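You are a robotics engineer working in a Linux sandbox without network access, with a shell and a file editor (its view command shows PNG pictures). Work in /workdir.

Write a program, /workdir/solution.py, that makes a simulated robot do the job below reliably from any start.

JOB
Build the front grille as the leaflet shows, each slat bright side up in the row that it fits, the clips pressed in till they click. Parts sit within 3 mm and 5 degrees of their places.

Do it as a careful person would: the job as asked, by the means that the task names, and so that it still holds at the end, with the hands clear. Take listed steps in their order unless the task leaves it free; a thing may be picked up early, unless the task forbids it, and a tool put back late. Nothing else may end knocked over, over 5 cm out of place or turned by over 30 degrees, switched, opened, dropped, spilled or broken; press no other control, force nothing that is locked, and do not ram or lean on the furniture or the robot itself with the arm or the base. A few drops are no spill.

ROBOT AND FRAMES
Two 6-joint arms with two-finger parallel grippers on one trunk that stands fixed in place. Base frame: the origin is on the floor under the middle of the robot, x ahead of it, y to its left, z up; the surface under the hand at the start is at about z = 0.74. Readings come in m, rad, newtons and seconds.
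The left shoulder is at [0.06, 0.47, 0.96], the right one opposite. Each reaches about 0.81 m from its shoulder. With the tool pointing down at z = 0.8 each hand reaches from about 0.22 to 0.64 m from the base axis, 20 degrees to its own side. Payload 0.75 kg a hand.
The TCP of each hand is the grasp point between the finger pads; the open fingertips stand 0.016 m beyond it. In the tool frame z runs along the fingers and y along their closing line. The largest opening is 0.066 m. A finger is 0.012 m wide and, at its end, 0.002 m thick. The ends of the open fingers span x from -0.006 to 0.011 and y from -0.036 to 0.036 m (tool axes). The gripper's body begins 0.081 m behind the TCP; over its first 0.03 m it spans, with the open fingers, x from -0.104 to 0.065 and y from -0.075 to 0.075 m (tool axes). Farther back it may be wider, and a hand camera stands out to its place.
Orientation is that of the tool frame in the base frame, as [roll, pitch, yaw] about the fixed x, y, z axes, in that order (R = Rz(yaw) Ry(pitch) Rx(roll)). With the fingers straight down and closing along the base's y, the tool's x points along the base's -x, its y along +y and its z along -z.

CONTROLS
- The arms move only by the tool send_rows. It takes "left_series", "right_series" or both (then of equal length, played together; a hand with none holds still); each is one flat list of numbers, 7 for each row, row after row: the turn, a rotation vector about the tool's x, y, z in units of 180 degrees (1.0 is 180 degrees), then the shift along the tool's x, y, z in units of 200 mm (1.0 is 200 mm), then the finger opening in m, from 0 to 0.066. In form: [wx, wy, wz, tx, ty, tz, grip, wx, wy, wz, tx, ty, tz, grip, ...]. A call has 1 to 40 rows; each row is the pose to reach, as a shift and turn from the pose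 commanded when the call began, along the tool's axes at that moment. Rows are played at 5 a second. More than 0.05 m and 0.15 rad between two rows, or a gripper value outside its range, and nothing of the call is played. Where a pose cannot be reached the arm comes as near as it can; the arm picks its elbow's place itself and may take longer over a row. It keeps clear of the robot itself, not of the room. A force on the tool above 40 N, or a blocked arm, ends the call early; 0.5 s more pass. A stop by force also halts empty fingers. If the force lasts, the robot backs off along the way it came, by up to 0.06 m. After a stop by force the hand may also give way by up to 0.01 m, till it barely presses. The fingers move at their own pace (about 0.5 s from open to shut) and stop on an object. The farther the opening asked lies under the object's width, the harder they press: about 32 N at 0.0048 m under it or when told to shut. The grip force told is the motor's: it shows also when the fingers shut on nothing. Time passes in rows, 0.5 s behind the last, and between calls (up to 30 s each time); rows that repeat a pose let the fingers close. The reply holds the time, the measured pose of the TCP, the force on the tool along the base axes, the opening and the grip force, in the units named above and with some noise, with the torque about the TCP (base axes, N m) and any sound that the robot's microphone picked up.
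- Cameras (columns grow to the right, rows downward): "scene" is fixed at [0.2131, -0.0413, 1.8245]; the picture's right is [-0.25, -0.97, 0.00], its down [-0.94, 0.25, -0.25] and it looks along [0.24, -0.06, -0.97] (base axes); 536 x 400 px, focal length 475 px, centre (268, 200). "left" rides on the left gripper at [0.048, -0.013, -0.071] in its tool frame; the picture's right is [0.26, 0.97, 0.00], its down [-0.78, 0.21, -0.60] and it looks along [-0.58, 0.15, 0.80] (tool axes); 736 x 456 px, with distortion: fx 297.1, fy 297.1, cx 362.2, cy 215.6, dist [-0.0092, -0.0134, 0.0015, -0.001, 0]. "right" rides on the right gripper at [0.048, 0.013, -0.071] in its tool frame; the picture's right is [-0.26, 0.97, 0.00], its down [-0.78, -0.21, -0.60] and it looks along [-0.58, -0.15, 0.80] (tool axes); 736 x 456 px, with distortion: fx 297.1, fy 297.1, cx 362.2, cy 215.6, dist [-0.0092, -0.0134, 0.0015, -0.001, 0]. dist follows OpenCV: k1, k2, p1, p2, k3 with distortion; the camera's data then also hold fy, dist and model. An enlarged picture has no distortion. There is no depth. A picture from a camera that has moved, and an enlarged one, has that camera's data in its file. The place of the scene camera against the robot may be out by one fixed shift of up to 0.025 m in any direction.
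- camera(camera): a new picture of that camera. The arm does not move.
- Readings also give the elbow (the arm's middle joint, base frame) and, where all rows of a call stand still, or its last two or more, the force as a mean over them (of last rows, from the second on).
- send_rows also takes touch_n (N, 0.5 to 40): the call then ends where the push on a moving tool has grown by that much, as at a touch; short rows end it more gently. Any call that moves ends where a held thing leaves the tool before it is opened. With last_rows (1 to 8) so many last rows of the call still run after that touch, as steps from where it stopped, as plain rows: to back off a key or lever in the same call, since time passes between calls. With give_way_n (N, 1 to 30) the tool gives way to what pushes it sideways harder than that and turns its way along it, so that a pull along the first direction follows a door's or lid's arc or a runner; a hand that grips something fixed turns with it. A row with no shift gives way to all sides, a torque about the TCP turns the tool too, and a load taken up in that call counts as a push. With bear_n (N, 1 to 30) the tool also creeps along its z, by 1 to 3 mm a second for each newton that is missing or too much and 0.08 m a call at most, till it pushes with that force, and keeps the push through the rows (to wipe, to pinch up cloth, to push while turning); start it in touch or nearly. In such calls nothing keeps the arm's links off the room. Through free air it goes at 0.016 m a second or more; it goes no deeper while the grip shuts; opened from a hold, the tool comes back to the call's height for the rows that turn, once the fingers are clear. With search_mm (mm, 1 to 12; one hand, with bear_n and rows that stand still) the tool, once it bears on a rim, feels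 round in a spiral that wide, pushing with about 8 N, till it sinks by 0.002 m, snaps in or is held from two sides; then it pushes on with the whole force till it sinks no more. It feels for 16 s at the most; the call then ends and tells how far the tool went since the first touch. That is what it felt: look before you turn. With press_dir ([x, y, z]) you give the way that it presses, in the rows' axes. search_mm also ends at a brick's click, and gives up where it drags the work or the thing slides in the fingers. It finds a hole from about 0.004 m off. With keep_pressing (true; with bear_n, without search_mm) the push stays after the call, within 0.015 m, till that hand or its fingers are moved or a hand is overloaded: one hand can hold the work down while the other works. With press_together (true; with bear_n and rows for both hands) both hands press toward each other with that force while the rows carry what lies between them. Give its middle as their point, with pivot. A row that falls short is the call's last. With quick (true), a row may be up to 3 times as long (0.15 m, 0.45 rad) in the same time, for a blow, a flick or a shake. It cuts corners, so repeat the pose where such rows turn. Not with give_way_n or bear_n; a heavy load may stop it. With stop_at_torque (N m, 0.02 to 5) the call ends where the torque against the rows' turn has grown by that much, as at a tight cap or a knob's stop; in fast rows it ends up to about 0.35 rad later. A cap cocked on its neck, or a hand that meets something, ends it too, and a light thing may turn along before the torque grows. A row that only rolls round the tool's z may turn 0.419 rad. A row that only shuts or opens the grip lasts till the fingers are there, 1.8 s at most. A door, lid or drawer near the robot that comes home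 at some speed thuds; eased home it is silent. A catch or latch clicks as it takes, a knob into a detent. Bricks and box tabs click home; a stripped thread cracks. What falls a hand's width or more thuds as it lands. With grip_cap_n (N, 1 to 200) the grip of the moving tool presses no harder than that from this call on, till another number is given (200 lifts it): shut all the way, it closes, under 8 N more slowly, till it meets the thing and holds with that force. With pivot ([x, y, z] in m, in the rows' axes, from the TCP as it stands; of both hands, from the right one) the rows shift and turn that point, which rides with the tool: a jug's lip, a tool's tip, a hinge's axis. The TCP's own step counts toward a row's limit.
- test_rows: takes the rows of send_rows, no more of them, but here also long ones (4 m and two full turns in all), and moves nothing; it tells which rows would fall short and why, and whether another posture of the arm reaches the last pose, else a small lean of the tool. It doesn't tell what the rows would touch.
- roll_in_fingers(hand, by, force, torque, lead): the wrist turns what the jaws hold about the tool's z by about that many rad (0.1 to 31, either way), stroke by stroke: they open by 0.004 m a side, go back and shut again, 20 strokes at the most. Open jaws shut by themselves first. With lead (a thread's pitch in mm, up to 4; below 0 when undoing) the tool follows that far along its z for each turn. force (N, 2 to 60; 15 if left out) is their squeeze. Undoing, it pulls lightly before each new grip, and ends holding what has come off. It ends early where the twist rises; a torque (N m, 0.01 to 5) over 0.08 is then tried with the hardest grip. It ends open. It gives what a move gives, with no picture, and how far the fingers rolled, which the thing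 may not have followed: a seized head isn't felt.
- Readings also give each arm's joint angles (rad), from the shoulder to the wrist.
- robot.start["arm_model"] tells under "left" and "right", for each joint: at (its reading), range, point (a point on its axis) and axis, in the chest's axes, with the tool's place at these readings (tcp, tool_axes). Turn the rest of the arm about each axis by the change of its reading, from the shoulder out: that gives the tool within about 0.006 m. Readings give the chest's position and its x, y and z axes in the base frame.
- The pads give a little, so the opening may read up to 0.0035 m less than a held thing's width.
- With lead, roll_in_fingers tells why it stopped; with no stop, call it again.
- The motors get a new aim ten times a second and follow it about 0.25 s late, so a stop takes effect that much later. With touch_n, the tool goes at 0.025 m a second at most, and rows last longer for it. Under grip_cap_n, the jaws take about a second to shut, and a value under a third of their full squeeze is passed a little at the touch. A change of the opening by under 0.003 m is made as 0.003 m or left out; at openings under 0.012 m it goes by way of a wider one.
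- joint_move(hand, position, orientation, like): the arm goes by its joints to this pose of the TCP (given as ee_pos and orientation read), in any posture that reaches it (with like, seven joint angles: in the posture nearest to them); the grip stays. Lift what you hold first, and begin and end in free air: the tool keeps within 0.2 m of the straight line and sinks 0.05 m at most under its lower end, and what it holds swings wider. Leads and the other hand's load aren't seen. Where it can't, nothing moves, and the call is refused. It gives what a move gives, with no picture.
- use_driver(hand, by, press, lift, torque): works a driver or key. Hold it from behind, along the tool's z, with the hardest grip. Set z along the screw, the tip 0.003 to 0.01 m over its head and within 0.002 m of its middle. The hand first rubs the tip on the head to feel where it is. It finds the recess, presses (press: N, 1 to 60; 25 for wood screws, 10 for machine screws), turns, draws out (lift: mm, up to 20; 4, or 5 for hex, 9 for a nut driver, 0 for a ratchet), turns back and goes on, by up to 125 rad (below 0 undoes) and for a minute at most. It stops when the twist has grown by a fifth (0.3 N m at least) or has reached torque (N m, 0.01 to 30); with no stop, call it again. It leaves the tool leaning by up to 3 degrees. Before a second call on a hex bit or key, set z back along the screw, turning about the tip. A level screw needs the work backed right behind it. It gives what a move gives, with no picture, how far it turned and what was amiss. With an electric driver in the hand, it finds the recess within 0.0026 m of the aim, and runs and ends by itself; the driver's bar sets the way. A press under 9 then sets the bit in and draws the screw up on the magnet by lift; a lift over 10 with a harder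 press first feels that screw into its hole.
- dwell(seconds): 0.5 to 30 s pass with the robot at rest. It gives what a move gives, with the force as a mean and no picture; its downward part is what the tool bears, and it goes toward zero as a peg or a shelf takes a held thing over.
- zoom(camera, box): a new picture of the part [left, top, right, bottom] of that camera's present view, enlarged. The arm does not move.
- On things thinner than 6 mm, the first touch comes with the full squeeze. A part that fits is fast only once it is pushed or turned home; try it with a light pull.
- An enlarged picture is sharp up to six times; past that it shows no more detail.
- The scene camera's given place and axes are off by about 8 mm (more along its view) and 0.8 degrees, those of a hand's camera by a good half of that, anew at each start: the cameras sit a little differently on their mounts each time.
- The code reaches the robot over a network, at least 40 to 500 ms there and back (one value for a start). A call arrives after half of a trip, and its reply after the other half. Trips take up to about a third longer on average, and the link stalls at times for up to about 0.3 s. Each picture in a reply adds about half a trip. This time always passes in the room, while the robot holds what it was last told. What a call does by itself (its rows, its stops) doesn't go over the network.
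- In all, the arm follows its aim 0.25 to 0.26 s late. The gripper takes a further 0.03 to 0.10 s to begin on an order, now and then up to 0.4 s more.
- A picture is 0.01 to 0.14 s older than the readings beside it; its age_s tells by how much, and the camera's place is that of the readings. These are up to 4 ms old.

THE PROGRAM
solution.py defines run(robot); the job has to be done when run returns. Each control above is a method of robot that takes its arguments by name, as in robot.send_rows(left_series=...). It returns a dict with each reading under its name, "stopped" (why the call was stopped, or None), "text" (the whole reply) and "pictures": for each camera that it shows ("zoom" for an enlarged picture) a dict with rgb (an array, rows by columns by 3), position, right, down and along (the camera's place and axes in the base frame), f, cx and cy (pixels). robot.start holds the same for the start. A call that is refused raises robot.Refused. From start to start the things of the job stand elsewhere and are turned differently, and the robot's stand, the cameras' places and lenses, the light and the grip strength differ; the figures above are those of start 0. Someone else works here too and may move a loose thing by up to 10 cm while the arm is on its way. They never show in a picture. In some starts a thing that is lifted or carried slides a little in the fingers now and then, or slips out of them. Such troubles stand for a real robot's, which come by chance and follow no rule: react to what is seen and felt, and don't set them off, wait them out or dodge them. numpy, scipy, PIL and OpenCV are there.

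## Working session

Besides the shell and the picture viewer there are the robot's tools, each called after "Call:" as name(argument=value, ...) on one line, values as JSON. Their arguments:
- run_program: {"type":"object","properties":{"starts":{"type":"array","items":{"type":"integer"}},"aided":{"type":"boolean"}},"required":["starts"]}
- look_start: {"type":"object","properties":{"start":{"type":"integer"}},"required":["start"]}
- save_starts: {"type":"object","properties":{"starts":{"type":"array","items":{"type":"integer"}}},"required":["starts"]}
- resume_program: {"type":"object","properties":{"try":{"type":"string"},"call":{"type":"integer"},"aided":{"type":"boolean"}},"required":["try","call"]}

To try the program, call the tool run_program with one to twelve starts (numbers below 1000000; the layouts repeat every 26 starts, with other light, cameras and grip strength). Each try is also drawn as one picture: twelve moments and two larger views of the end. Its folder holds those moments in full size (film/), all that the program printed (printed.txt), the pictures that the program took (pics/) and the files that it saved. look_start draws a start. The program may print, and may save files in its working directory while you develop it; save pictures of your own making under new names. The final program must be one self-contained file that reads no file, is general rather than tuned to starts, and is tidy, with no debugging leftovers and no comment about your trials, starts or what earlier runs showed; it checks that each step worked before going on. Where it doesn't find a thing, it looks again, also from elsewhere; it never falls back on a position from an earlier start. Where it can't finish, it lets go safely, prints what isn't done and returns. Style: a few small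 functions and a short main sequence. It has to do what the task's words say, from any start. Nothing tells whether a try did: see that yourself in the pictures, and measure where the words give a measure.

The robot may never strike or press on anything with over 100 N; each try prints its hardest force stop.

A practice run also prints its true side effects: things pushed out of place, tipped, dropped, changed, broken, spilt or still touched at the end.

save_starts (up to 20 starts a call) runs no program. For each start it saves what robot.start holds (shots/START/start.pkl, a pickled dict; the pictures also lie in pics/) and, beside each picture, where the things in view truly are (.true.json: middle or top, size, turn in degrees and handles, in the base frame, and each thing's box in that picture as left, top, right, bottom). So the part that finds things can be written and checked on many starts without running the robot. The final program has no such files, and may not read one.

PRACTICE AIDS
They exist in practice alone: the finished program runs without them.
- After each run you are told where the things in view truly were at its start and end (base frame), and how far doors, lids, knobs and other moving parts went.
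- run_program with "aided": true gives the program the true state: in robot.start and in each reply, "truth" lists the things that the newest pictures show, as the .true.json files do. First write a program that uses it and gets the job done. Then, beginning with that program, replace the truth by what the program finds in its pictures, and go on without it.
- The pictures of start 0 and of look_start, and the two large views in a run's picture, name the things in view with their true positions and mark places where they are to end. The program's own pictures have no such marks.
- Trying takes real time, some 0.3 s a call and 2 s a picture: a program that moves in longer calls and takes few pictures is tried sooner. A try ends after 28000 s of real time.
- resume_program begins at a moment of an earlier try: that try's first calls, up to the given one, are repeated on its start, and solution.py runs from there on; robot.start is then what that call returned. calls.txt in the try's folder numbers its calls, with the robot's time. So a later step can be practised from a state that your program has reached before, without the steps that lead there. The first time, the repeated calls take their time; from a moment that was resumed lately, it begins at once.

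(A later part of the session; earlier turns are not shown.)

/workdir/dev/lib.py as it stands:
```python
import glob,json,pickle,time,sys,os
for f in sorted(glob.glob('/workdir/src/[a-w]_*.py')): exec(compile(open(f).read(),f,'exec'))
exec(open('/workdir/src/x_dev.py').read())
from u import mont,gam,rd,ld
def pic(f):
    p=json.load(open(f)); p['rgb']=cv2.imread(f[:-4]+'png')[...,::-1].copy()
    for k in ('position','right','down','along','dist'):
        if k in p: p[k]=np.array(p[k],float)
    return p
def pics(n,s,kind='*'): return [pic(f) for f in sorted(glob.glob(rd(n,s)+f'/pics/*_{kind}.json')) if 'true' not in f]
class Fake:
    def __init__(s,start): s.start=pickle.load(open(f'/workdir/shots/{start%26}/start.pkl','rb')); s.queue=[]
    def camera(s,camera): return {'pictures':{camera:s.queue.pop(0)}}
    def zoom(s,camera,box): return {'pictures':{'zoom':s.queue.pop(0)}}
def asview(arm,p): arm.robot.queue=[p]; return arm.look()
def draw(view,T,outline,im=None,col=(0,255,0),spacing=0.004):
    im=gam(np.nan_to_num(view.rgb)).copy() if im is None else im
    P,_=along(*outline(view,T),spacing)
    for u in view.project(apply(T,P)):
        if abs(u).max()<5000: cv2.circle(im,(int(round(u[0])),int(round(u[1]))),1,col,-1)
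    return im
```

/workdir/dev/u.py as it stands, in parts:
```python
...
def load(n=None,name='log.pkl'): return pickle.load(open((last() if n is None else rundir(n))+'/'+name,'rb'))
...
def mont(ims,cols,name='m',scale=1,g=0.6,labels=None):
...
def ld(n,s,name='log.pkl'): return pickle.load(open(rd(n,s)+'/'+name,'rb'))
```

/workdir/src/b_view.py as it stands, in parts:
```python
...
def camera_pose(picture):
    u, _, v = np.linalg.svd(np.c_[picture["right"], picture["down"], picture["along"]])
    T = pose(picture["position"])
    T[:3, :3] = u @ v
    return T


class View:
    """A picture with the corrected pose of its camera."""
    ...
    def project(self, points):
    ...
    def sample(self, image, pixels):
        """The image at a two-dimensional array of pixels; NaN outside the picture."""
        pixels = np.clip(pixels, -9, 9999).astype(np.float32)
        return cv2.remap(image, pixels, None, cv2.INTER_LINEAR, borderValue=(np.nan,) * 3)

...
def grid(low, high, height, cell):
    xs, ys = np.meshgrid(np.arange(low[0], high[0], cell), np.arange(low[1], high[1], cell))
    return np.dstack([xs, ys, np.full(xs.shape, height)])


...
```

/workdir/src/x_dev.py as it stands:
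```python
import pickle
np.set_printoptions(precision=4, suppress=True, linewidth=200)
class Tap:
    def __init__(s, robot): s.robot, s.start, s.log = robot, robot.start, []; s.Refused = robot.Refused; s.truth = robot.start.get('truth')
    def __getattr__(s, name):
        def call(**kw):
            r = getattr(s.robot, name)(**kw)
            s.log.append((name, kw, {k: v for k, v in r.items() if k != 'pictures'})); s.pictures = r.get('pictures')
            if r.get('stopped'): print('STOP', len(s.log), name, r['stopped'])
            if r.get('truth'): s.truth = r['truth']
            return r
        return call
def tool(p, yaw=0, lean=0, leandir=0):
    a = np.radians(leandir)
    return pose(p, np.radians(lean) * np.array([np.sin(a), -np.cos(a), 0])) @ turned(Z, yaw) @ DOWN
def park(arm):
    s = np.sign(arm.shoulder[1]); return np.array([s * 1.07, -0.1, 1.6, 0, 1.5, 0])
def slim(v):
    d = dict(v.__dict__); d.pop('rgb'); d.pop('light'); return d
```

View /workdir/tmp/m.png

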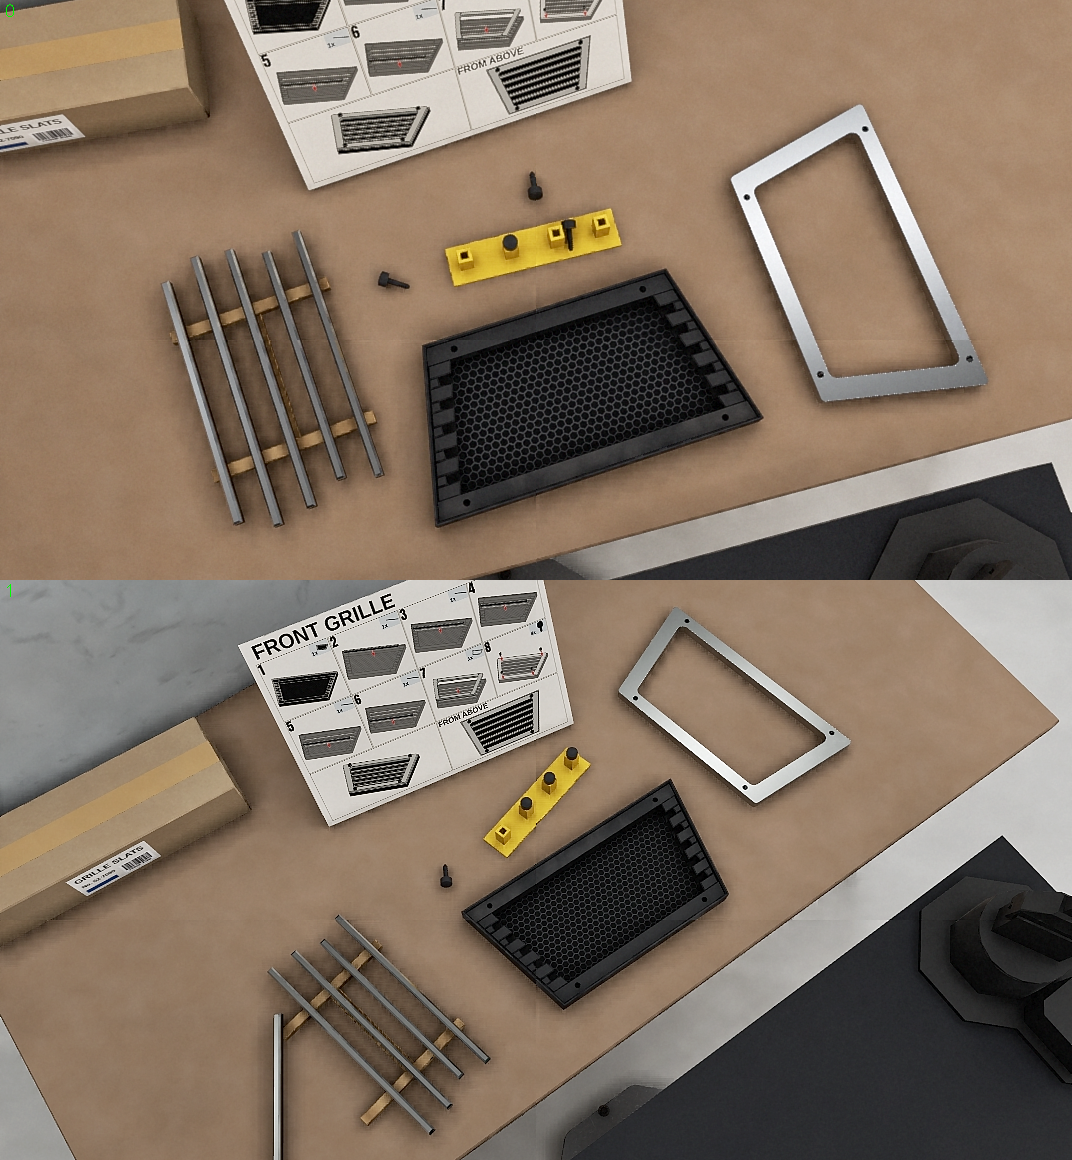

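Call:
run_program(starts=[12,13,14,15,16,17,18,19,20,21,22,23], aided=true)

```text
start 12: the program ran to its end; ended at 9 s after 8 calls; force stops 0; side effects: none; picture: runs/016_start12/film.png
truly, at the start (base frame, m): grille frame middle [0.383, -0.077, 0.755], turned -92.0 degrees; shortest grille slat middle [0.511, 0.201, 0.76], turned 7.0 degrees; short grille slat middle [0.442, 0.444, 0.748], turned 179.0 degrees; medium grille slat middle [0.516, 0.161, 0.76], turned 7.0 degrees; long grille slat middle [0.506, 0.24, 0.76], turned 7.0 degrees; longest grille slat middle [0.501, 0.28, 0.76], turned 7.0 degrees; grille surround middle [0.507, -0.501, 0.747], turned -150.0 degrees; push clip middle [0.6, 0.049, 0.747], turned -29.0 degrees; push clip middle [0.577, -0.047, 0.752], turned 54.0 degrees; push clip middle [0.612, -0.109, 0.766], turned -60.0 degrees; push clip middle [0.64, -0.156, 0.766], turned -60.0 degrees; slat rest middle [0.506, 0.24, 0.746], turned 7.0 degrees; clip stand middle [0.599, -0.085, 0.757], turned -60.0 degrees
truly, at the end (base frame, m): grille frame middle [0.383, -0.077, 0.755], turned -92.0 degrees; shortest grille slat middle [0.511, 0.201, 0.76], turned 7.0 degrees; short grille slat middle [0.442, 0.444, 0.748], turned 179.0 degrees; medium grille slat middle [0.516, 0.161, 0.76], turned 7.0 degrees; long grille slat middle [0.506, 0.24, 0.76], turned 7.0 degrees; longest grille slat middle [0.501, 0.28, 0.76], turned 7.0 degrees; grille surround middle [0.507, -0.501, 0.747], turned -150.0 degrees; push clip middle [0.6, 0.049, 0.747], turned -29.0 degrees; push clip middle [0.577, -0.047, 0.752], turned 54.0 degrees

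start 13: the program ran to its end; ended at 8 s after 8 calls; force stops 0; side effects: none; picture: runs/016_start13/film.png
truly, at the start (base frame, m): grille frame middle [0.414, 0.022, 0.755], turned 77.0 degrees; shortest grille slat middle [0.49, 0.385, 0.76], turned 0.0 degrees; short grille slat middle [0.49, 0.505, 0.76], turned 0.0 degrees; medium grille slat middle [0.49, 0.345, 0.76], turned 0.0 degrees; long grille slat middle [0.49, 0.425, 0.76], turned 0.0 degrees; longest grille slat middle [0.49, 0.465, 0.76], turned 0.0 degrees; grille surround middle [0.475, -0.321, 0.747], turned -171.0 degrees; push clip middle [0.604, 0.241, 0.747], turned -50.0 degrees; push clip middle [0.62, 0.127, 0.766], turned -90.0 degrees; push clip middle [0.618, 0.057, 0.752], turned 7.0 degrees; push clip middle [0.609, -0.03, 0.747], turned 60.0 degrees; slat rest middle [0.49, 0.425, 0.746], turned 0.0 degrees; clip stand middle [0.62, 0.1, 0.757], turned -90.0 degrees
truly, at the end (base frame, m): grille frame middle [0.414, 0.022, 0.755], turned 77.0 degrees; shortest grille slat middle [0.49, 0.385, 0.76], turned 0.0 degrees; short grille slat middle [0.49, 0.505, 0.76], turned 0.0 degrees; medium grille slat middle [0.49, 0.345, 0.76], turned 0.0 degrees; long grille slat middle [0.49, 0.425, 0.76], turned 0.0 degrees; longest grille slat middle [0.49, 0.465, 0.76], turned 0.0 degrees; grille surround middle [0.475, -0.321, 0.747], turned -171.0 degrees; push clip middle [0.604, 0.241, 0.747], turned -50.0 degrees; push clip middle [0.62, 0.127, 0.766], turned -90.0 degrees; push clip middle [0.618, 0.057, 0.752], turned 7.0 degrees; push clip middle [0.609, -0.03, 0.747], turned 60.0 degrees

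start 14: the program ran to its end; ended at 9 s after 8 calls; force stops 0; side effects: none; picture: runs/016_start14/film.png
truly, at the start (base frame, m): grille frame middle [0.401, -0.049, 0.755], turned -85.0 degrees; shortest grille slat middle [0.461, 0.256, 0.76], turned 1.0 degrees; short grille slat middle [0.484, 0.445, 0.748], turned -19.0 degrees; medium grille slat middle [0.476, 0.215, 0.76], turned -176.0 degrees; long grille slat middle [0.461, 0.296, 0.76], turned 1.0 degrees; longest grille slat middle [0.536, 0.328, 0.76], turned 179.0 degrees; grille surround middle [0.381, -0.495, 0.747], turned 74.0 degrees; push clip middle [0.592, 0.118, 0.747], turned 68.0 degrees; push clip middle [0.583, -0.041, 0.752], turned -175.0 degrees; push clip middle [0.638, -0.118, 0.752], turned 93.0 degrees; push clip middle [0.646, -0.165, 0.766], turned -66.0 degrees; slat rest middle [0.461, 0.296, 0.746], turned 1.0 degrees; clip stand middle [0.612, -0.09, 0.757], turned -66.0 degrees
truly, at the end (base frame, m): grille frame middle [0.401, -0.049, 0.755], turned -85.0 degrees; shortest grille slat middle [0.461, 0.256, 0.76], turned 1.0 degrees; short grille slat middle [0.484, 0.445, 0.748], turned -19.0 degrees; medium grille slat middle [0.476, 0.215, 0.76], turned -176.0 degrees; long grille slat middle [0.461, 0.296, 0.76], turned 1.0 degrees; longest grille slat middle [0.536, 0.328, 0.76], turned 179.0 degrees; grille surround middle [0.381, -0.495, 0.747], turned 74.0 degrees; push clip middle [0.592, 0.118, 0.747], turned 68.0 degrees; push clip middle [0.583, -0.041, 0.752], turned -175.0 degrees; push clip middle [0.638, -0.118, 0.752], turned 93.0 degrees; push clip middle [0.646, -0.165, 0.766], turned -66.0 degrees

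start 15: the program ran to its end; ended at 7 s after 8 calls; force stops 0; side effects: none; picture: runs/016_start15/film.png
truly, at the start (base frame, m): grille frame middle [0.398, 0.036, 0.755], turned -96.0 degrees; shortest grille slat middle [0.504, 0.347, 0.76], turned -8.0 degrees; short grille slat middle [0.554, 0.499, 0.755], turned 7.0 degrees; medium grille slat middle [0.499, 0.308, 0.76], turned -8.0 degrees; long grille slat middle [0.51, 0.387, 0.76], turned -8.0 degrees; longest grille slat middle [0.515, 0.426, 0.76], turned -8.0 degrees; grille surround middle [0.492, -0.412, 0.747], turned -47.0 degrees; push clip middle [0.587, 0.217, 0.747], turned 15.0 degrees; push clip middle [0.589, 0.096, 0.766], turned -95.0 degrees; push clip middle [0.584, 0.041, 0.766], turned -95.0 degrees; push clip middle [0.558, -0.035, 0.749], turned 9.0 degrees; slat rest middle [0.51, 0.387, 0.746], turned -8.0 degrees; clip stand middle [0.587, 0.069, 0.757], turned -95.0 degrees
truly, at the end (base frame, m): grille frame middle [0.398, 0.036, 0.755], turned -96.0 degrees; shortest grille slat middle [0.504, 0.347, 0.76], turned -8.0 degrees; short grille slat middle [0.554, 0.499, 0.755], turned 7.0 degrees; medium grille slat middle [0.499, 0.308, 0.76], turned -8.0 degrees; long grille slat middle [0.51, 0.387, 0.76], turned -8.0 degrees; longest grille slat middle [0.515, 0.426, 0.76], turned -8.0 degrees; grille surround middle [0.492, -0.412, 0.747], turned -47.0 degrees; push clip middle [0.587, 0.217, 0.747], turned 15.0 degrees; push clip middle [0.589, 0.096, 0.766], turned -95.0 degrees; push clip middle [0.584, 0.041, 0.766], turned -95.0 degrees; push clip middle [0.558, -0.035, 0.749], turned 9.0 degrees

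start 16: the program ran to its end; ended at 8 s after 8 calls; force stops 0; side effects: none; picture: runs/016_start16/film.png
truly, at the start (base frame, m): grille frame middle [0.448, -0.169, 0.755], turned -92.0 degrees; shortest grille slat middle [0.437, 0.117, 0.76], turned -2.0 degrees; short grille slat middle [0.481, 0.297, 0.748], turned 7.0 degrees; medium grille slat middle [0.436, 0.077, 0.76], turned -2.0 degrees; long grille slat middle [0.439, 0.157, 0.76], turned -2.0 degrees; longest grille slat middle [0.44, 0.197, 0.76], turned -2.0 degrees; grille surround middle [0.498, -0.497, 0.747], turned 178.0 degrees; push clip middle [0.609, -0.032, 0.747], turned -141.0 degrees; push clip middle [0.633, -0.188, 0.752], turned -177.0 degrees; push clip middle [0.616, -0.265, 0.766], turned -103.0 degrees; push clip middle [0.604, -0.319, 0.766], turned -103.0 degrees; slat rest middle [0.439, 0.157, 0.746], turned -2.0 degrees; clip stand middle [0.623, -0.238, 0.757], turned -103.0 degrees
truly, at the end (base frame, m): grille frame middle [0.448, -0.169, 0.755], turned -92.0 degrees; shortest grille slat middle [0.437, 0.117, 0.76], turned -2.0 degrees; short grille slat middle [0.481, 0.297, 0.748], turned 7.0 degrees; medium grille slat middle [0.436, 0.077, 0.76], turned -2.0 degrees; long grille slat middle [0.439, 0.157, 0.76], turned -2.0 degrees; longest grille slat middle [0.44, 0.197, 0.76], turned -2.0 degrees; grille surround middle [0.498, -0.497, 0.747], turned 178.0 degrees; push clip middle [0.609, -0.032, 0.747], turned -141.0 degrees; push clip middle [0.633, -0.188, 0.752], turned -177.0 degrees; push clip middle [0.616, -0.265, 0.766], turned -103.0 degrees; push clip middle [0.604, -0.319, 0.766], turned -103.0 degrees

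start 17: the program ran to its end; ended at 6 s after 8 calls; force stops 0; side effects: none; picture: runs/016_start17/film.png
truly, at the start (base frame, m): grille frame middle [0.454, -0.096, 0.755], turned -92.0 degrees; shortest grille slat middle [0.428, 0.221, 0.76], turned -14.0 degrees; short grille slat middle [0.484, 0.388, 0.745], turned -1.0 degrees; medium grille slat middle [0.418, 0.182, 0.76], turned -14.0 degrees; long grille slat middle [0.437, 0.26, 0.76], turned -14.0 degrees; longest grille slat middle [0.447, 0.299, 0.76], turned -14.0 degrees; grille surround middle [0.468, -0.546, 0.747], turned 101.0 degrees; push clip middle [0.644, 0.076, 0.747], turned 3.0 degrees; push clip middle [0.62, -0.098, 0.766], turned -96.0 degrees; push clip middle [0.615, -0.153, 0.766], turned -96.0 degrees; push clip middle [0.612, -0.236, 0.749], turned -9.0 degrees; slat rest middle [0.437, 0.26, 0.746], turned -14.0 degrees; clip stand middle [0.617, -0.126, 0.757], turned -96.0 degrees; leaflet middle [0.792, -0.129, 0.873], turned -92.0 degrees
truly, at the end (base frame, m): grille frame middle [0.454, -0.096, 0.755], turned -92.0 degrees; shortest grille slat middle [0.428, 0.221, 0.76], turned -14.0 degrees; short grille slat middle [0.484, 0.388, 0.745], turned -1.0 degrees; medium grille slat middle [0.418, 0.182, 0.76], turned -14.0 degrees; long grille slat middle [0.437, 0.26, 0.76], turned -14.0 degrees; longest grille slat middle [0.447, 0.299, 0.76], turned -14.0 degrees; grille surround middle [0.468, -0.546, 0.747], turned 101.0 degrees; push clip middle [0.644, 0.076, 0.747], turned 3.0 degrees; push clip middle [0.62, -0.098, 0.766], turned -96.0 degrees; push clip middle [0.615, -0.153, 0.766], turned -96.0 degrees; push clip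 middle [0.612, -0.236, 0.749], turned -9.0 degrees

start 18: the program ran to its end; ended at 8 s after 8 calls; force stops 0; side effects: none; picture: runs/016_start18/film.png
truly, at the start (base frame, m): grille frame middle [0.398, 0.045, 0.755], turned -88.0 degrees; shortest grille slat middle [0.433, 0.332, 0.76], turned 7.0 degrees; short grille slat middle [0.418, 0.451, 0.76], turned 7.0 degrees; medium grille slat middle [0.531, 0.276, 0.745], turned -175.0 degrees; long grille slat middle [0.428, 0.372, 0.76], turned 7.0 degrees; longest grille slat middle [0.423, 0.411, 0.76], turned 7.0 degrees; grille surround middle [0.479, -0.412, 0.747], turned -10.0 degrees; push clip middle [0.572, 0.075, 0.752], turned -23.0 degrees; push clip middle [0.573, 0.038, 0.766], turned -78.0 degrees; push clip middle [0.585, 0.004, 0.752], turned -153.0 degrees; push clip middle [0.595, -0.07, 0.766], turned -78.0 degrees; slat rest middle [0.428, 0.372, 0.746], turned 7.0 degrees; clip stand middle [0.578, 0.011, 0.757], turned -78.0 degrees
truly, at the end (base frame, m): grille frame middle [0.398, 0.045, 0.755], turned -88.0 degrees; shortest grille slat middle [0.433, 0.332, 0.76], turned 7.0 degrees; short grille slat middle [0.418, 0.451, 0.76], turned 7.0 degrees; medium grille slat middle [0.531, 0.276, 0.745], turned -175.0 degrees; long grille slat middle [0.428, 0.372, 0.76], turned 7.0 degrees; longest grille slat middle [0.423, 0.411, 0.76], turned 7.0 degrees; grille surround middle [0.479, -0.412, 0.747], turned -10.0 degrees; push clip middle [0.572, 0.075, 0.752], turned -23.0 degrees; push clip middle [0.573, 0.038, 0.766], turned -78.0 degrees; push clip middle [0.585, 0.004, 0.752], turned -153.0 degrees; push clip middle [0.595, -0.07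, 0.766], turned -78.0 degrees

start 19: the program ran to its end; ended at 9 s after 8 calls; force stops 0; side effects: none; picture: runs/016_start19/film.png
truly, at the start (base frame, m): grille frame middle [0.395, -0.036, 0.755], turned -88.0 degrees; shortest grille slat middle [0.416, 0.271, 0.76], turned -4.0 degrees; short grille slat middle [0.425, 0.391, 0.76], turned -4.0 degrees; medium grille slat middle [0.413, 0.231, 0.76], turned -4.0 degrees; long grille slat middle [0.419, 0.311, 0.76], turned -4.0 degrees; longest grille slat middle [0.422, 0.351, 0.76], turned -4.0 degrees; grille surround middle [0.454, -0.472, 0.747], turned -135.0 degrees; push clip middle [0.579, 0.095, 0.752], turned 100.0 degrees; push clip middle [0.589, 0.031, 0.766], turned -69.0 degrees; push clip middle [0.609, -0.02, 0.766], turned -69.0 degrees; push clip middle [0.629, -0.071, 0.766], turned -69.0 degrees; slat rest middle [0.419, 0.311, 0.746], turned -4.0 degrees; clip stand middle [0.599, 0.006, 0.757], turned -69.0 degrees
truly, at the end (base frame, m): grille frame middle [0.395, -0.036, 0.755], turned -88.0 degrees; shortest grille slat middle [0.416, 0.271, 0.76], turned -4.0 degrees; short grille slat middle [0.425, 0.391, 0.76], turned -4.0 degrees; medium grille slat middle [0.413, 0.231, 0.76], turned -4.0 degrees; long grille slat middle [0.419, 0.311, 0.76], turned -4.0 degrees; longest grille slat middle [0.422, 0.351, 0.76], turned -4.0 degrees; grille surround middle [0.454, -0.472, 0.747], turned -135.0 degrees; push clip middle [0.579, 0.095, 0.752], turned 100.0 degrees; push clip middle [0.589, 0.031, 0.766], turned -69.0 degrees; push clip middle [0.609, -0.02, 0.766], turned -69.0 degrees; push clip middle [0.629, -0.071, 0.766],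 turned -69.0 degrees

start 20: the program ran to its end; ended at 10 s after 8 calls; force stops 0; side effects: none; picture: runs/016_start20/film.png
truly, at the start (base frame, m): grille frame middle [0.416, -0.095, 0.755], turned -88.0 degrees; shortest grille slat middle [0.444, 0.191, 0.76], turned -12.0 degrees; short grille slat middle [0.537, 0.348, 0.748], turned 15.0 degrees; medium grille slat middle [0.436, 0.152, 0.76], turned -12.0 degrees; long grille slat middle [0.452, 0.231, 0.76], turned -12.0 degrees; longest grille slat middle [0.461, 0.27, 0.76], turned -12.0 degrees; grille surround middle [0.545, -0.483, 0.747], turned 156.0 degrees; push clip middle [0.602, 0.044, 0.747], turned 148.0 degrees; push clip middle [0.646, -0.113, 0.752], turned 76.0 degrees; push clip middle [0.616, -0.201, 0.752], turned 48.0 degrees; push clip middle [0.619, -0.253, 0.766], turned -103.0 degrees; slat rest middle [0.452, 0.231, 0.746], turned -12.0 degrees; clip stand middle [0.638, -0.172, 0.757], turned -103.0 degrees
truly, at the end (base frame, m): grille frame middle [0.416, -0.095, 0.755], turned -88.0 degrees; shortest grille slat middle [0.444, 0.191, 0.76], turned -12.0 degrees; short grille slat middle [0.537, 0.348, 0.748], turned 15.0 degrees; medium grille slat middle [0.436, 0.152, 0.76], turned -12.0 degrees; long grille slat middle [0.452, 0.231, 0.76], turned -12.0 degrees; longest grille slat middle [0.461, 0.27, 0.76], turned -12.0 degrees; grille surround middle [0.545, -0.483, 0.747], turned 156.0 degrees; push clip middle [0.602, 0.044, 0.747], turned 148.0 degrees; push clip middle [0.646, -0.113, 0.752], turned 76.0 degrees; push clip middle [0.616, -0.201, 0.752], turned 48.0 degrees; push clip middle [0.619, -0.253, 0.766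], turned -103.0 degrees

start 21: the program ran to its end; ended at 7 s after 8 calls; force stops 0; side effects: none; picture: runs/016_start21/film.png
truly, at the start (base frame, m): grille frame middle [0.377, -0.139, 0.755], turned -83.0 degrees; shortest grille slat middle [0.454, 0.148, 0.76], turned -3.0 degrees; short grille slat middle [0.432, 0.315, 0.748], turned 178.0 degrees; medium grille slat middle [0.452, 0.108, 0.76], turned -3.0 degrees; long grille slat middle [0.456, 0.188, 0.76], turned -3.0 degrees; longest grille slat middle [0.459, 0.228, 0.76], turned -3.0 degrees; grille surround middle [0.521, -0.567, 0.747], turned 92.0 degrees; push clip middle [0.643, -0.081, 0.747], turned -138.0 degrees; push clip middle [0.565, -0.1, 0.752], turned 2.0 degrees; push clip middle [0.57, -0.178, 0.766], turned -90.0 degrees; push clip middle [0.656, -0.18, 0.747], turned 66.0 degrees; slat rest middle [0.456, 0.188, 0.746], turned -3.0 degrees; clip stand middle [0.57, -0.15, 0.757], turned -90.0 degrees
truly, at the end (base frame, m): grille frame middle [0.377, -0.139, 0.755], turned -83.0 degrees; shortest grille slat middle [0.454, 0.148, 0.76], turned -3.0 degrees; short grille slat middle [0.432, 0.315, 0.748], turned 178.0 degrees; medium grille slat middle [0.452, 0.108, 0.76], turned -3.0 degrees; long grille slat middle [0.456, 0.188, 0.76], turned -3.0 degrees; longest grille slat middle [0.459, 0.228, 0.76], turned -3.0 degrees; grille surround middle [0.521, -0.567, 0.747], turned 92.0 degrees; push clip middle [0.643, -0.081, 0.747], turned -138.0 degrees; push clip middle [0.565, -0.1, 0.752], turned 2.0 degrees; push clip middle [0.57, -0.178, 0.766], turned -90.0 degrees; push clip middle [0.656, -0.18, 0.747], turned 66.0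 degrees

start 22: the program ran to its end; ended at 6 s after 8 calls; force stops 0; side effects: none; picture: runs/016_start22/film.png
truly, at the start (base frame, m): grille frame middle [0.394, 0.003, 0.755], turned -80.0 degrees; shortest grille slat middle [0.459, 0.306, 0.76], turned -5.0 degrees; short grille slat middle [0.472, 0.478, 0.748], turned -177.0 degrees; medium grille slat middle [0.455, 0.266, 0.76], turned -5.0 degrees; long grille slat middle [0.462, 0.346, 0.76], turned -5.0 degrees; longest grille slat middle [0.465, 0.385, 0.76], turned -5.0 degrees; grille surround middle [0.435, -0.425, 0.747], turned 27.0 degrees; push clip middle [0.565, 0.085, 0.747], turned 14.0 degrees; slat rest middle [0.462, 0.346, 0.746], turned -5.0 degrees
truly, at the end (base frame, m): grille frame middle [0.394, 0.003, 0.755], turned -80.0 degrees; shortest grille slat middle [0.459, 0.306, 0.76], turned -5.0 degrees; short grille slat middle [0.472, 0.478, 0.748], turned -177.0 degrees; medium grille slat middle [0.455, 0.266, 0.76], turned -5.0 degrees; long grille slat middle [0.462, 0.346, 0.76], turned -5.0 degrees; longest grille slat middle [0.465, 0.385, 0.76], turned -5.0 degrees; grille surround middle [0.435, -0.425, 0.747], turned 27.0 degrees; push clip middle [0.565, 0.085, 0.747], turned 14.0 degrees

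start 23: the program ran to its end; ended at 7 s after 8 calls; force stops 0; side effects: none; picture: runs/016_start23/film.png
truly, at the start (base frame, m): grille frame middle [0.399, -0.071, 0.755], turned -94.0 degrees; shortest grille slat middle [0.505, 0.248, 0.76], turned 21.0 degrees; short grille slat middle [0.518, 0.434, 0.748], turned -180.0 degrees; medium grille slat middle [0.519, 0.211, 0.76], turned 21.0 degrees; long grille slat middle [0.553, 0.308, 0.76], turned -158.0 degrees; longest grille slat middle [0.476, 0.323, 0.76], turned 21.0 degrees; grille surround middle [0.538, -0.495, 0.747], turned 15.0 degrees; push clip middle [0.521, 0.115, 0.747], turned -62.0 degrees; push clip middle [0.576, -0.013, 0.749], turned 9.0 degrees; push clip middle [0.63, -0.12, 0.749], turned -135.0 degrees; push clip middle [0.621, -0.192, 0.747], turned -122.0 degrees; slat rest middle [0.491, 0.285, 0.746], turned 21.0 degrees; clip stand middle [0.599, -0.018, 0.757], turned -70.0 degrees
truly, at the end (base frame, m): grille frame middle [0.399, -0.071, 0.755], turned -94.0 degrees; shortest grille slat middle [0.505, 0.248, 0.76], turned 21.0 degrees; short grille slat middle [0.518, 0.434, 0.748], turned -180.0 degrees; medium grille slat middle [0.519, 0.211, 0.76], turned 21.0 degrees; long grille slat middle [0.553, 0.308, 0.76], turned -158.0 degrees; longest grille slat middle [0.476, 0.323, 0.76], turned 21.0 degrees; grille surround middle [0.538, -0.495, 0.747], turned 15.0 degrees; push clip middle [0.521, 0.115, 0.747], turned -62.0 degrees; push clip middle [0.576, -0.013, 0.749], turned 9.0 degrees; push clip middle [0.63, -0.12, 0.749], turned -135.0 degrees; push clip middle [0.621, -0.192, 0.747], turned -122.0 degrees
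```

```bash
cd /workdir/dev; cat >> lib.py <<'E'
def stitched(o):
    t=o['tiles']; p=dict(t[0]); p['rgb']=np.vstack([np.hstack([t[0]['rgb'],t[1]['rgb']]),np.hstack([t[2]['rgb'],t[3]['rgb']])]); return p
def survey(s): return ld(15 if s<12 else 16,s,'out.pkl')
def things(s): return json.load(open(f'/workdir/shots/{s%26}/pics/000_scene.true.json'))['things']
E
cat > s0.py <<'E'
from lib import *
ims=[]
for s in range(24):
    o=survey(s); p=stitched(o); v=View(p,camera_pose(p))
    top=v.sample(v.rgb,v.project(grid([0.2,-0.8],[0.8,0.75],0.75,0.002)))
    ims.append(np.nan_to_num(top).transpose(1,0,2)[::-1,::-1].astype('uint8'))
mont(ims[:12],2,'m',g=0.8); mont(ims[12:],2,'m2',g=0.8)
E
python3 s0.py
```

```text
(no output)
```

View /workdir/tmp/m.png

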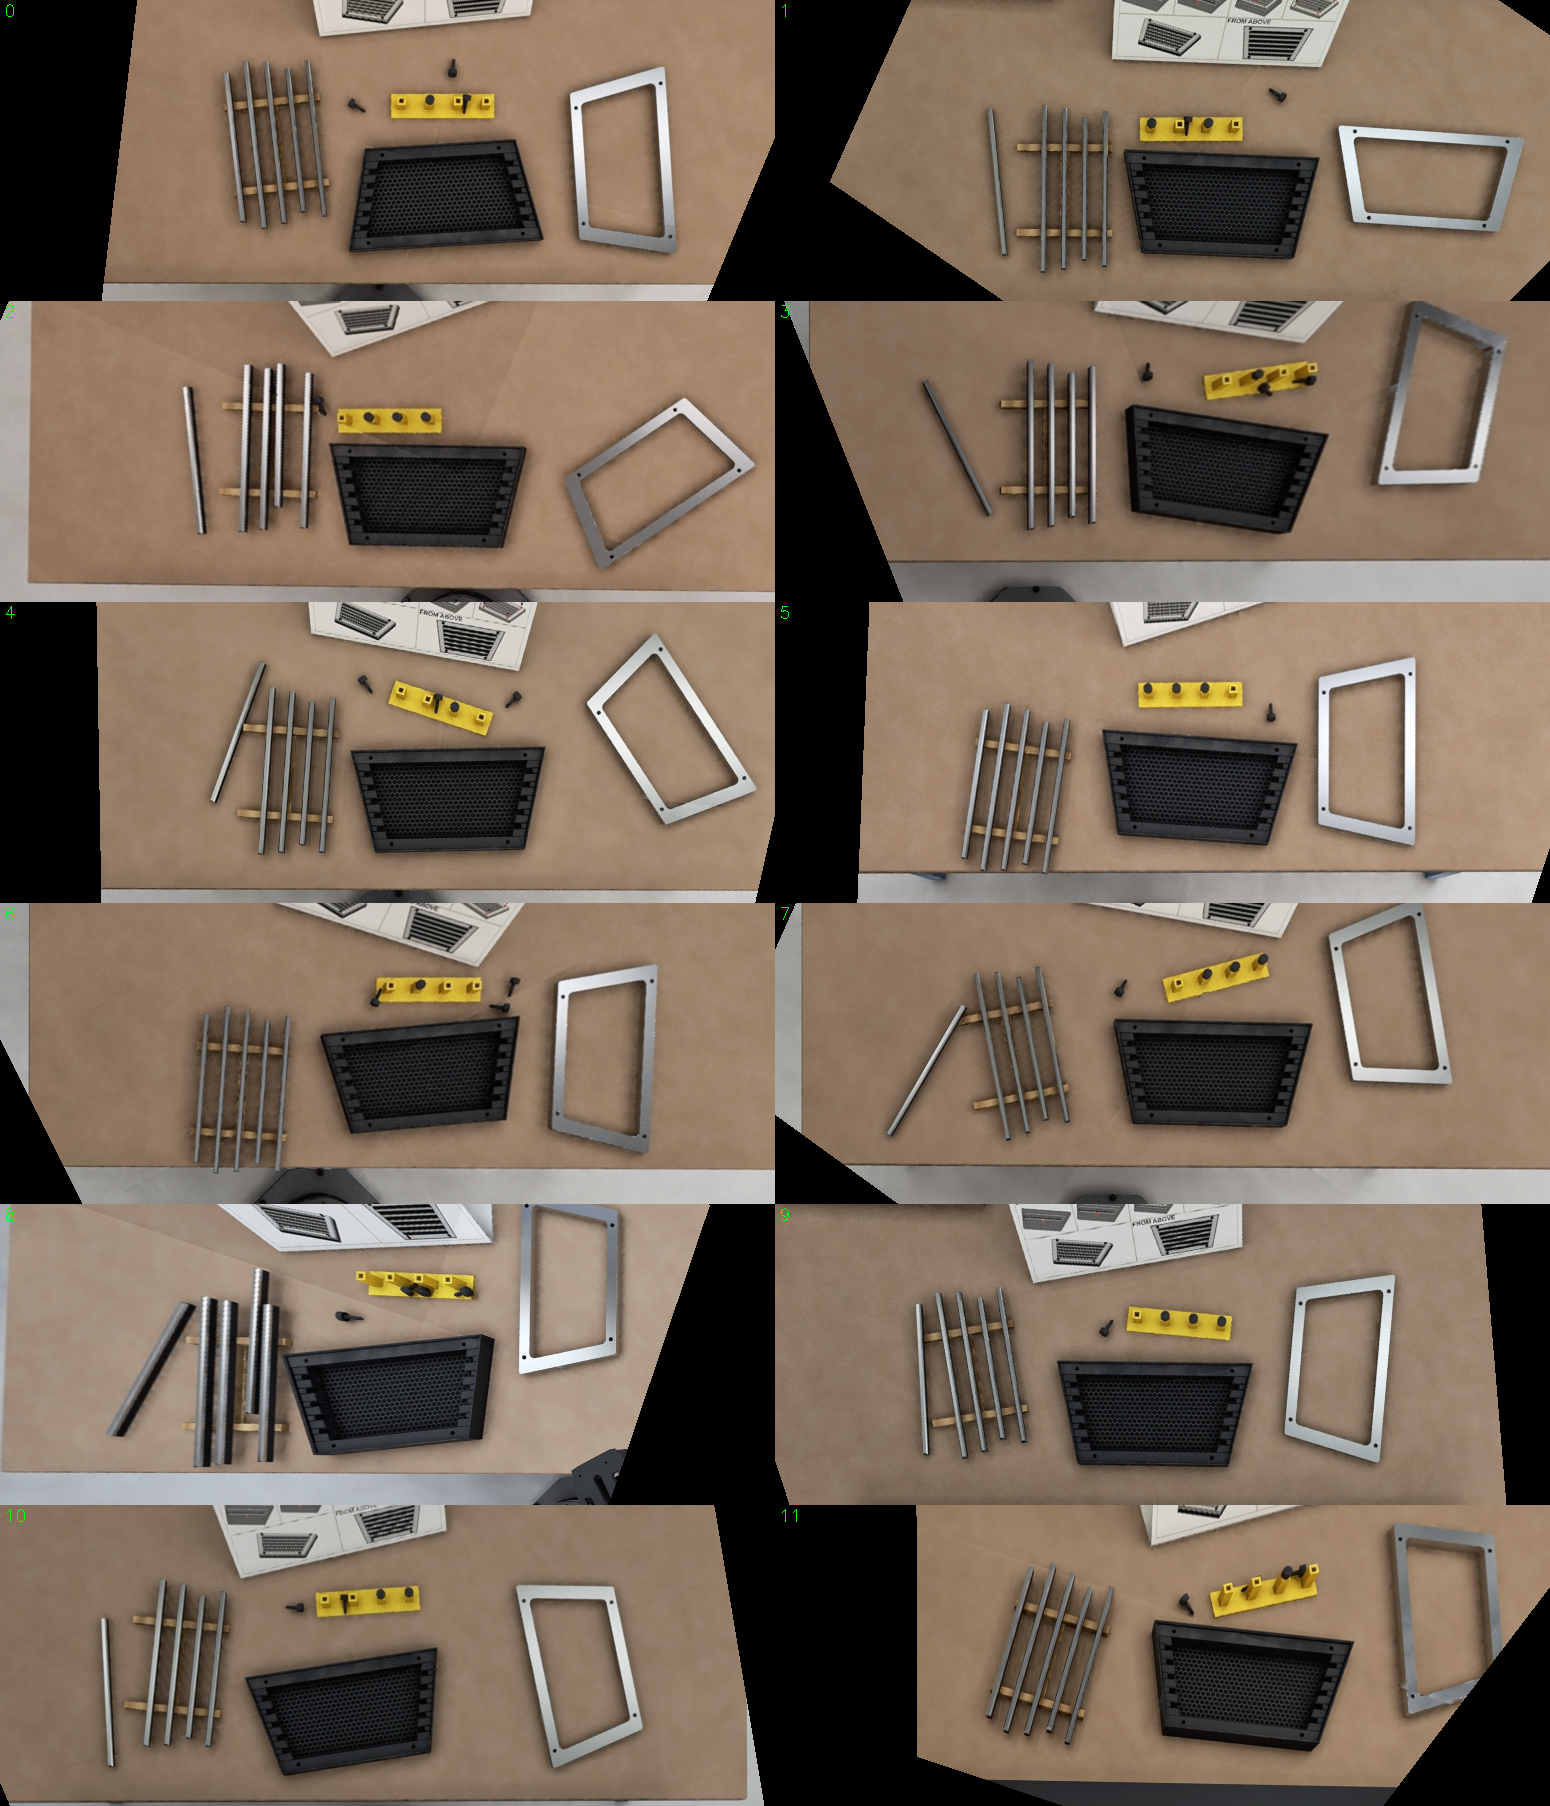

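View /workdir/tmp/m2.png

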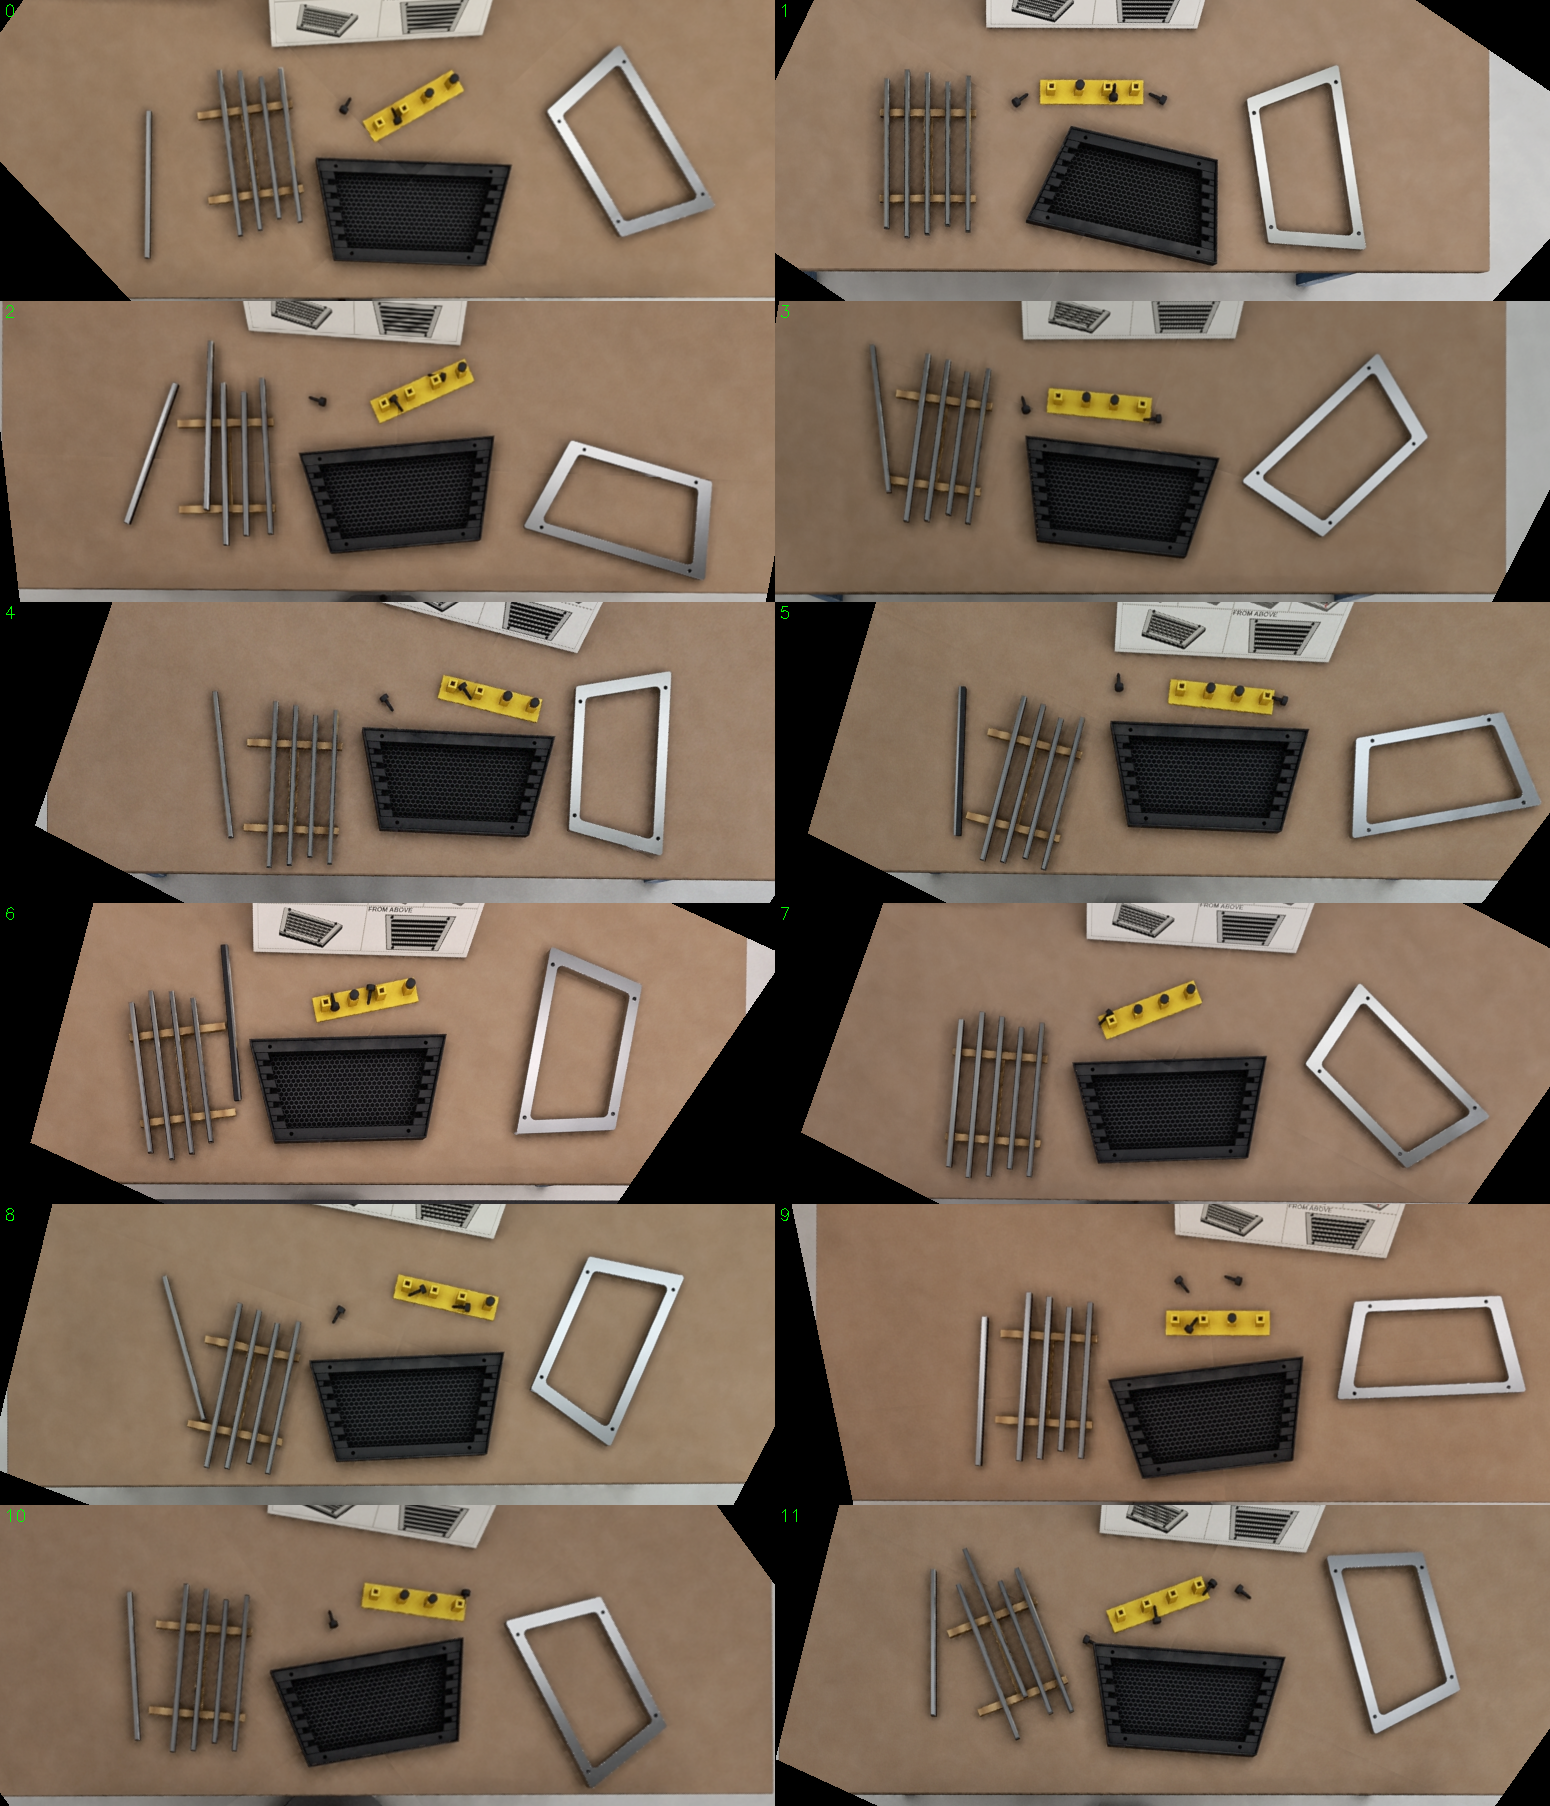

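```bash
cd /workdir/dev; cat > s1.py <<'E'
from lib import *
ims=[];L=[]
for s in (0,17):
    o=ld(14,s,'out.pkl')
    for side in ('left','right'):
        for t,p,v in o[side]['views']:
            ims.append(p['rgb']);L.append(t['name'])
print(L)
mont([ims[i] for i in (0,2,3,4,6,8)],2,'m',g=0.7)
E
python3 s1.py
```

```text
['short grille slat', 'medium grille slat', 'push clip', 'grille surround', 'push clip', 'push clip', 'short grille slat', 'medium grille slat', 'push clip', 'grille surround', 'push clip']
```

View /workdir/tmp/m.png

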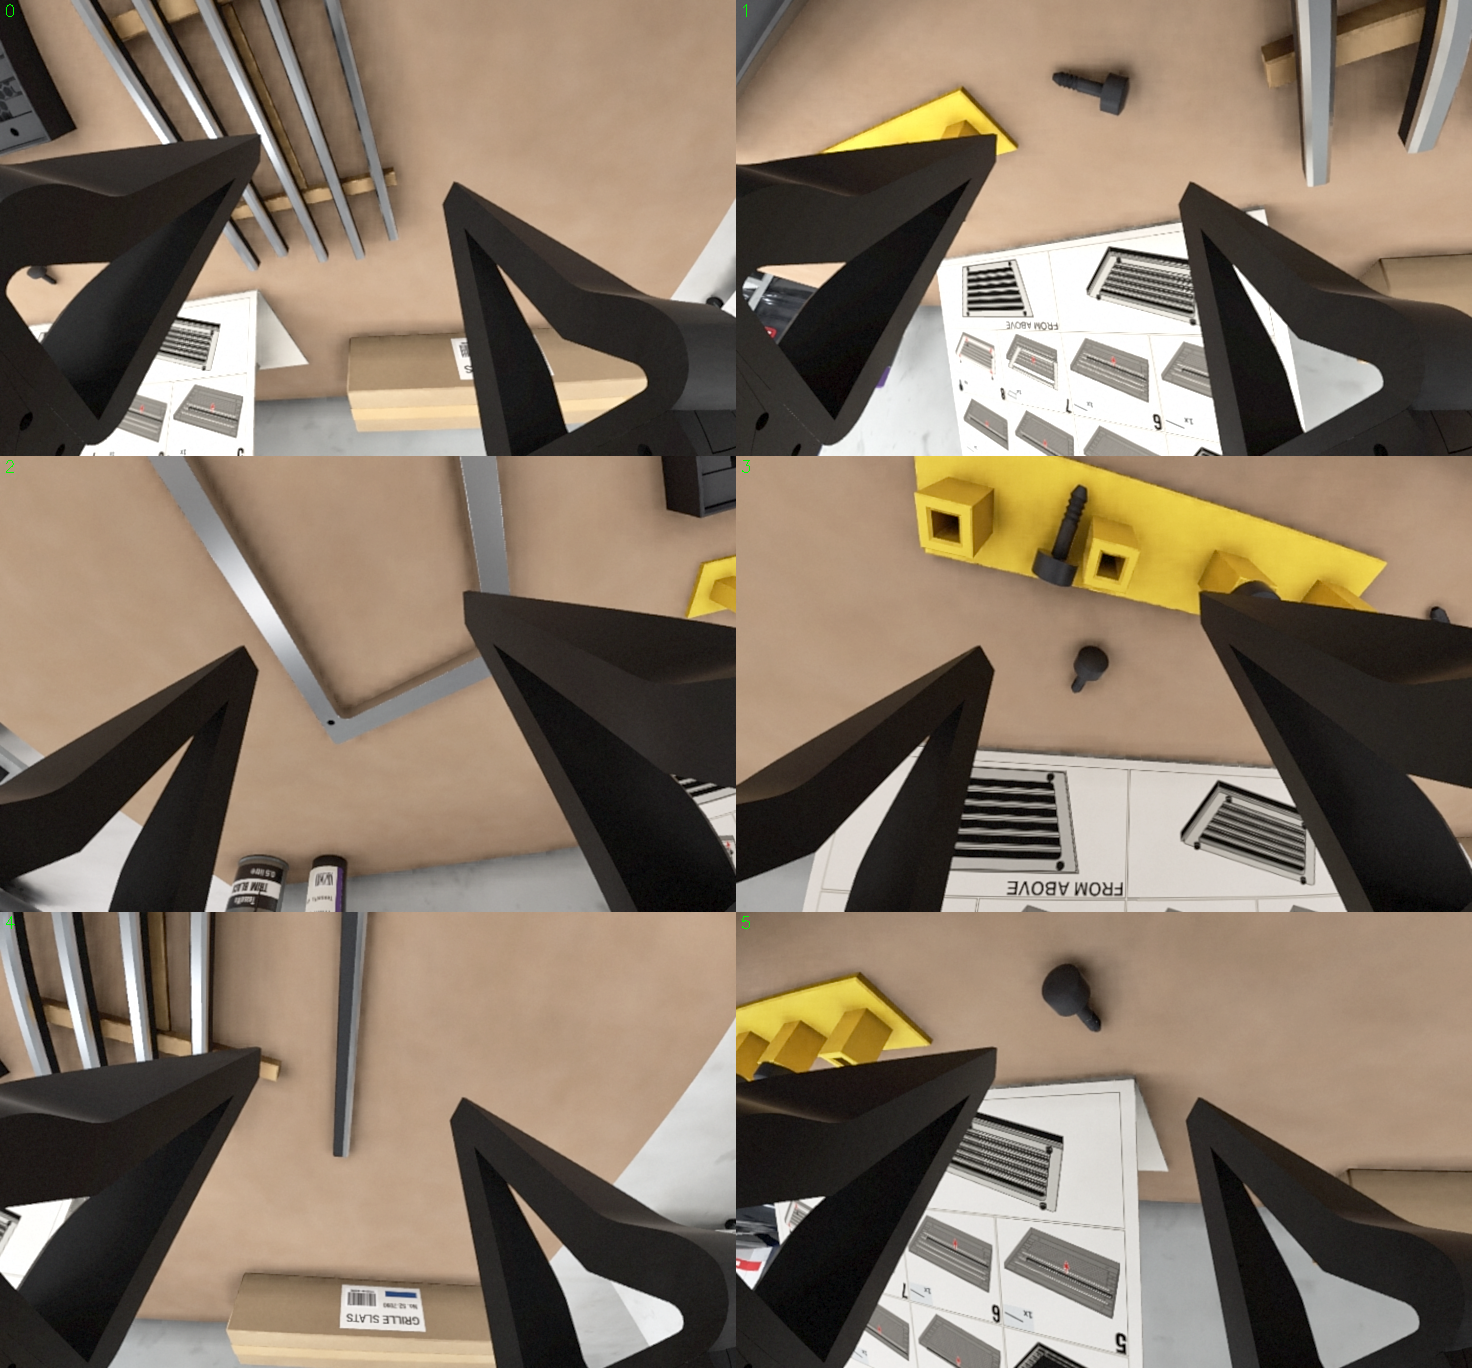

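```bash
cd /workdir/dev; cat > s2.py <<'E'
from lib import *
ims=[];L=[]
for s in range(24):
    o=survey(s); p=stitched(o); v=View(p,camera_pose(p))
    for t in things(s):
        if 'grille slat' in t['name'] and t['centre'][2]<0.757:
            u=v.project(np.array(t['centre'])).astype(int)
            im=np.pad(p['rgb'],((60,60),(60,60),(0,0)))[u[1]+20:u[1]+100,u[0]+20:u[0]+100]
            ims.append(cv2.resize(im,None,fx=2.5,fy=2.5,interpolation=cv2.INTER_CUBIC)); L.append(f"{s} {t['centre'][2]} {t['tilt']}")
mont(ims,7,'m',g=0.7,labels=L)
E
python3 s2.py
```

```text
(no output)
```

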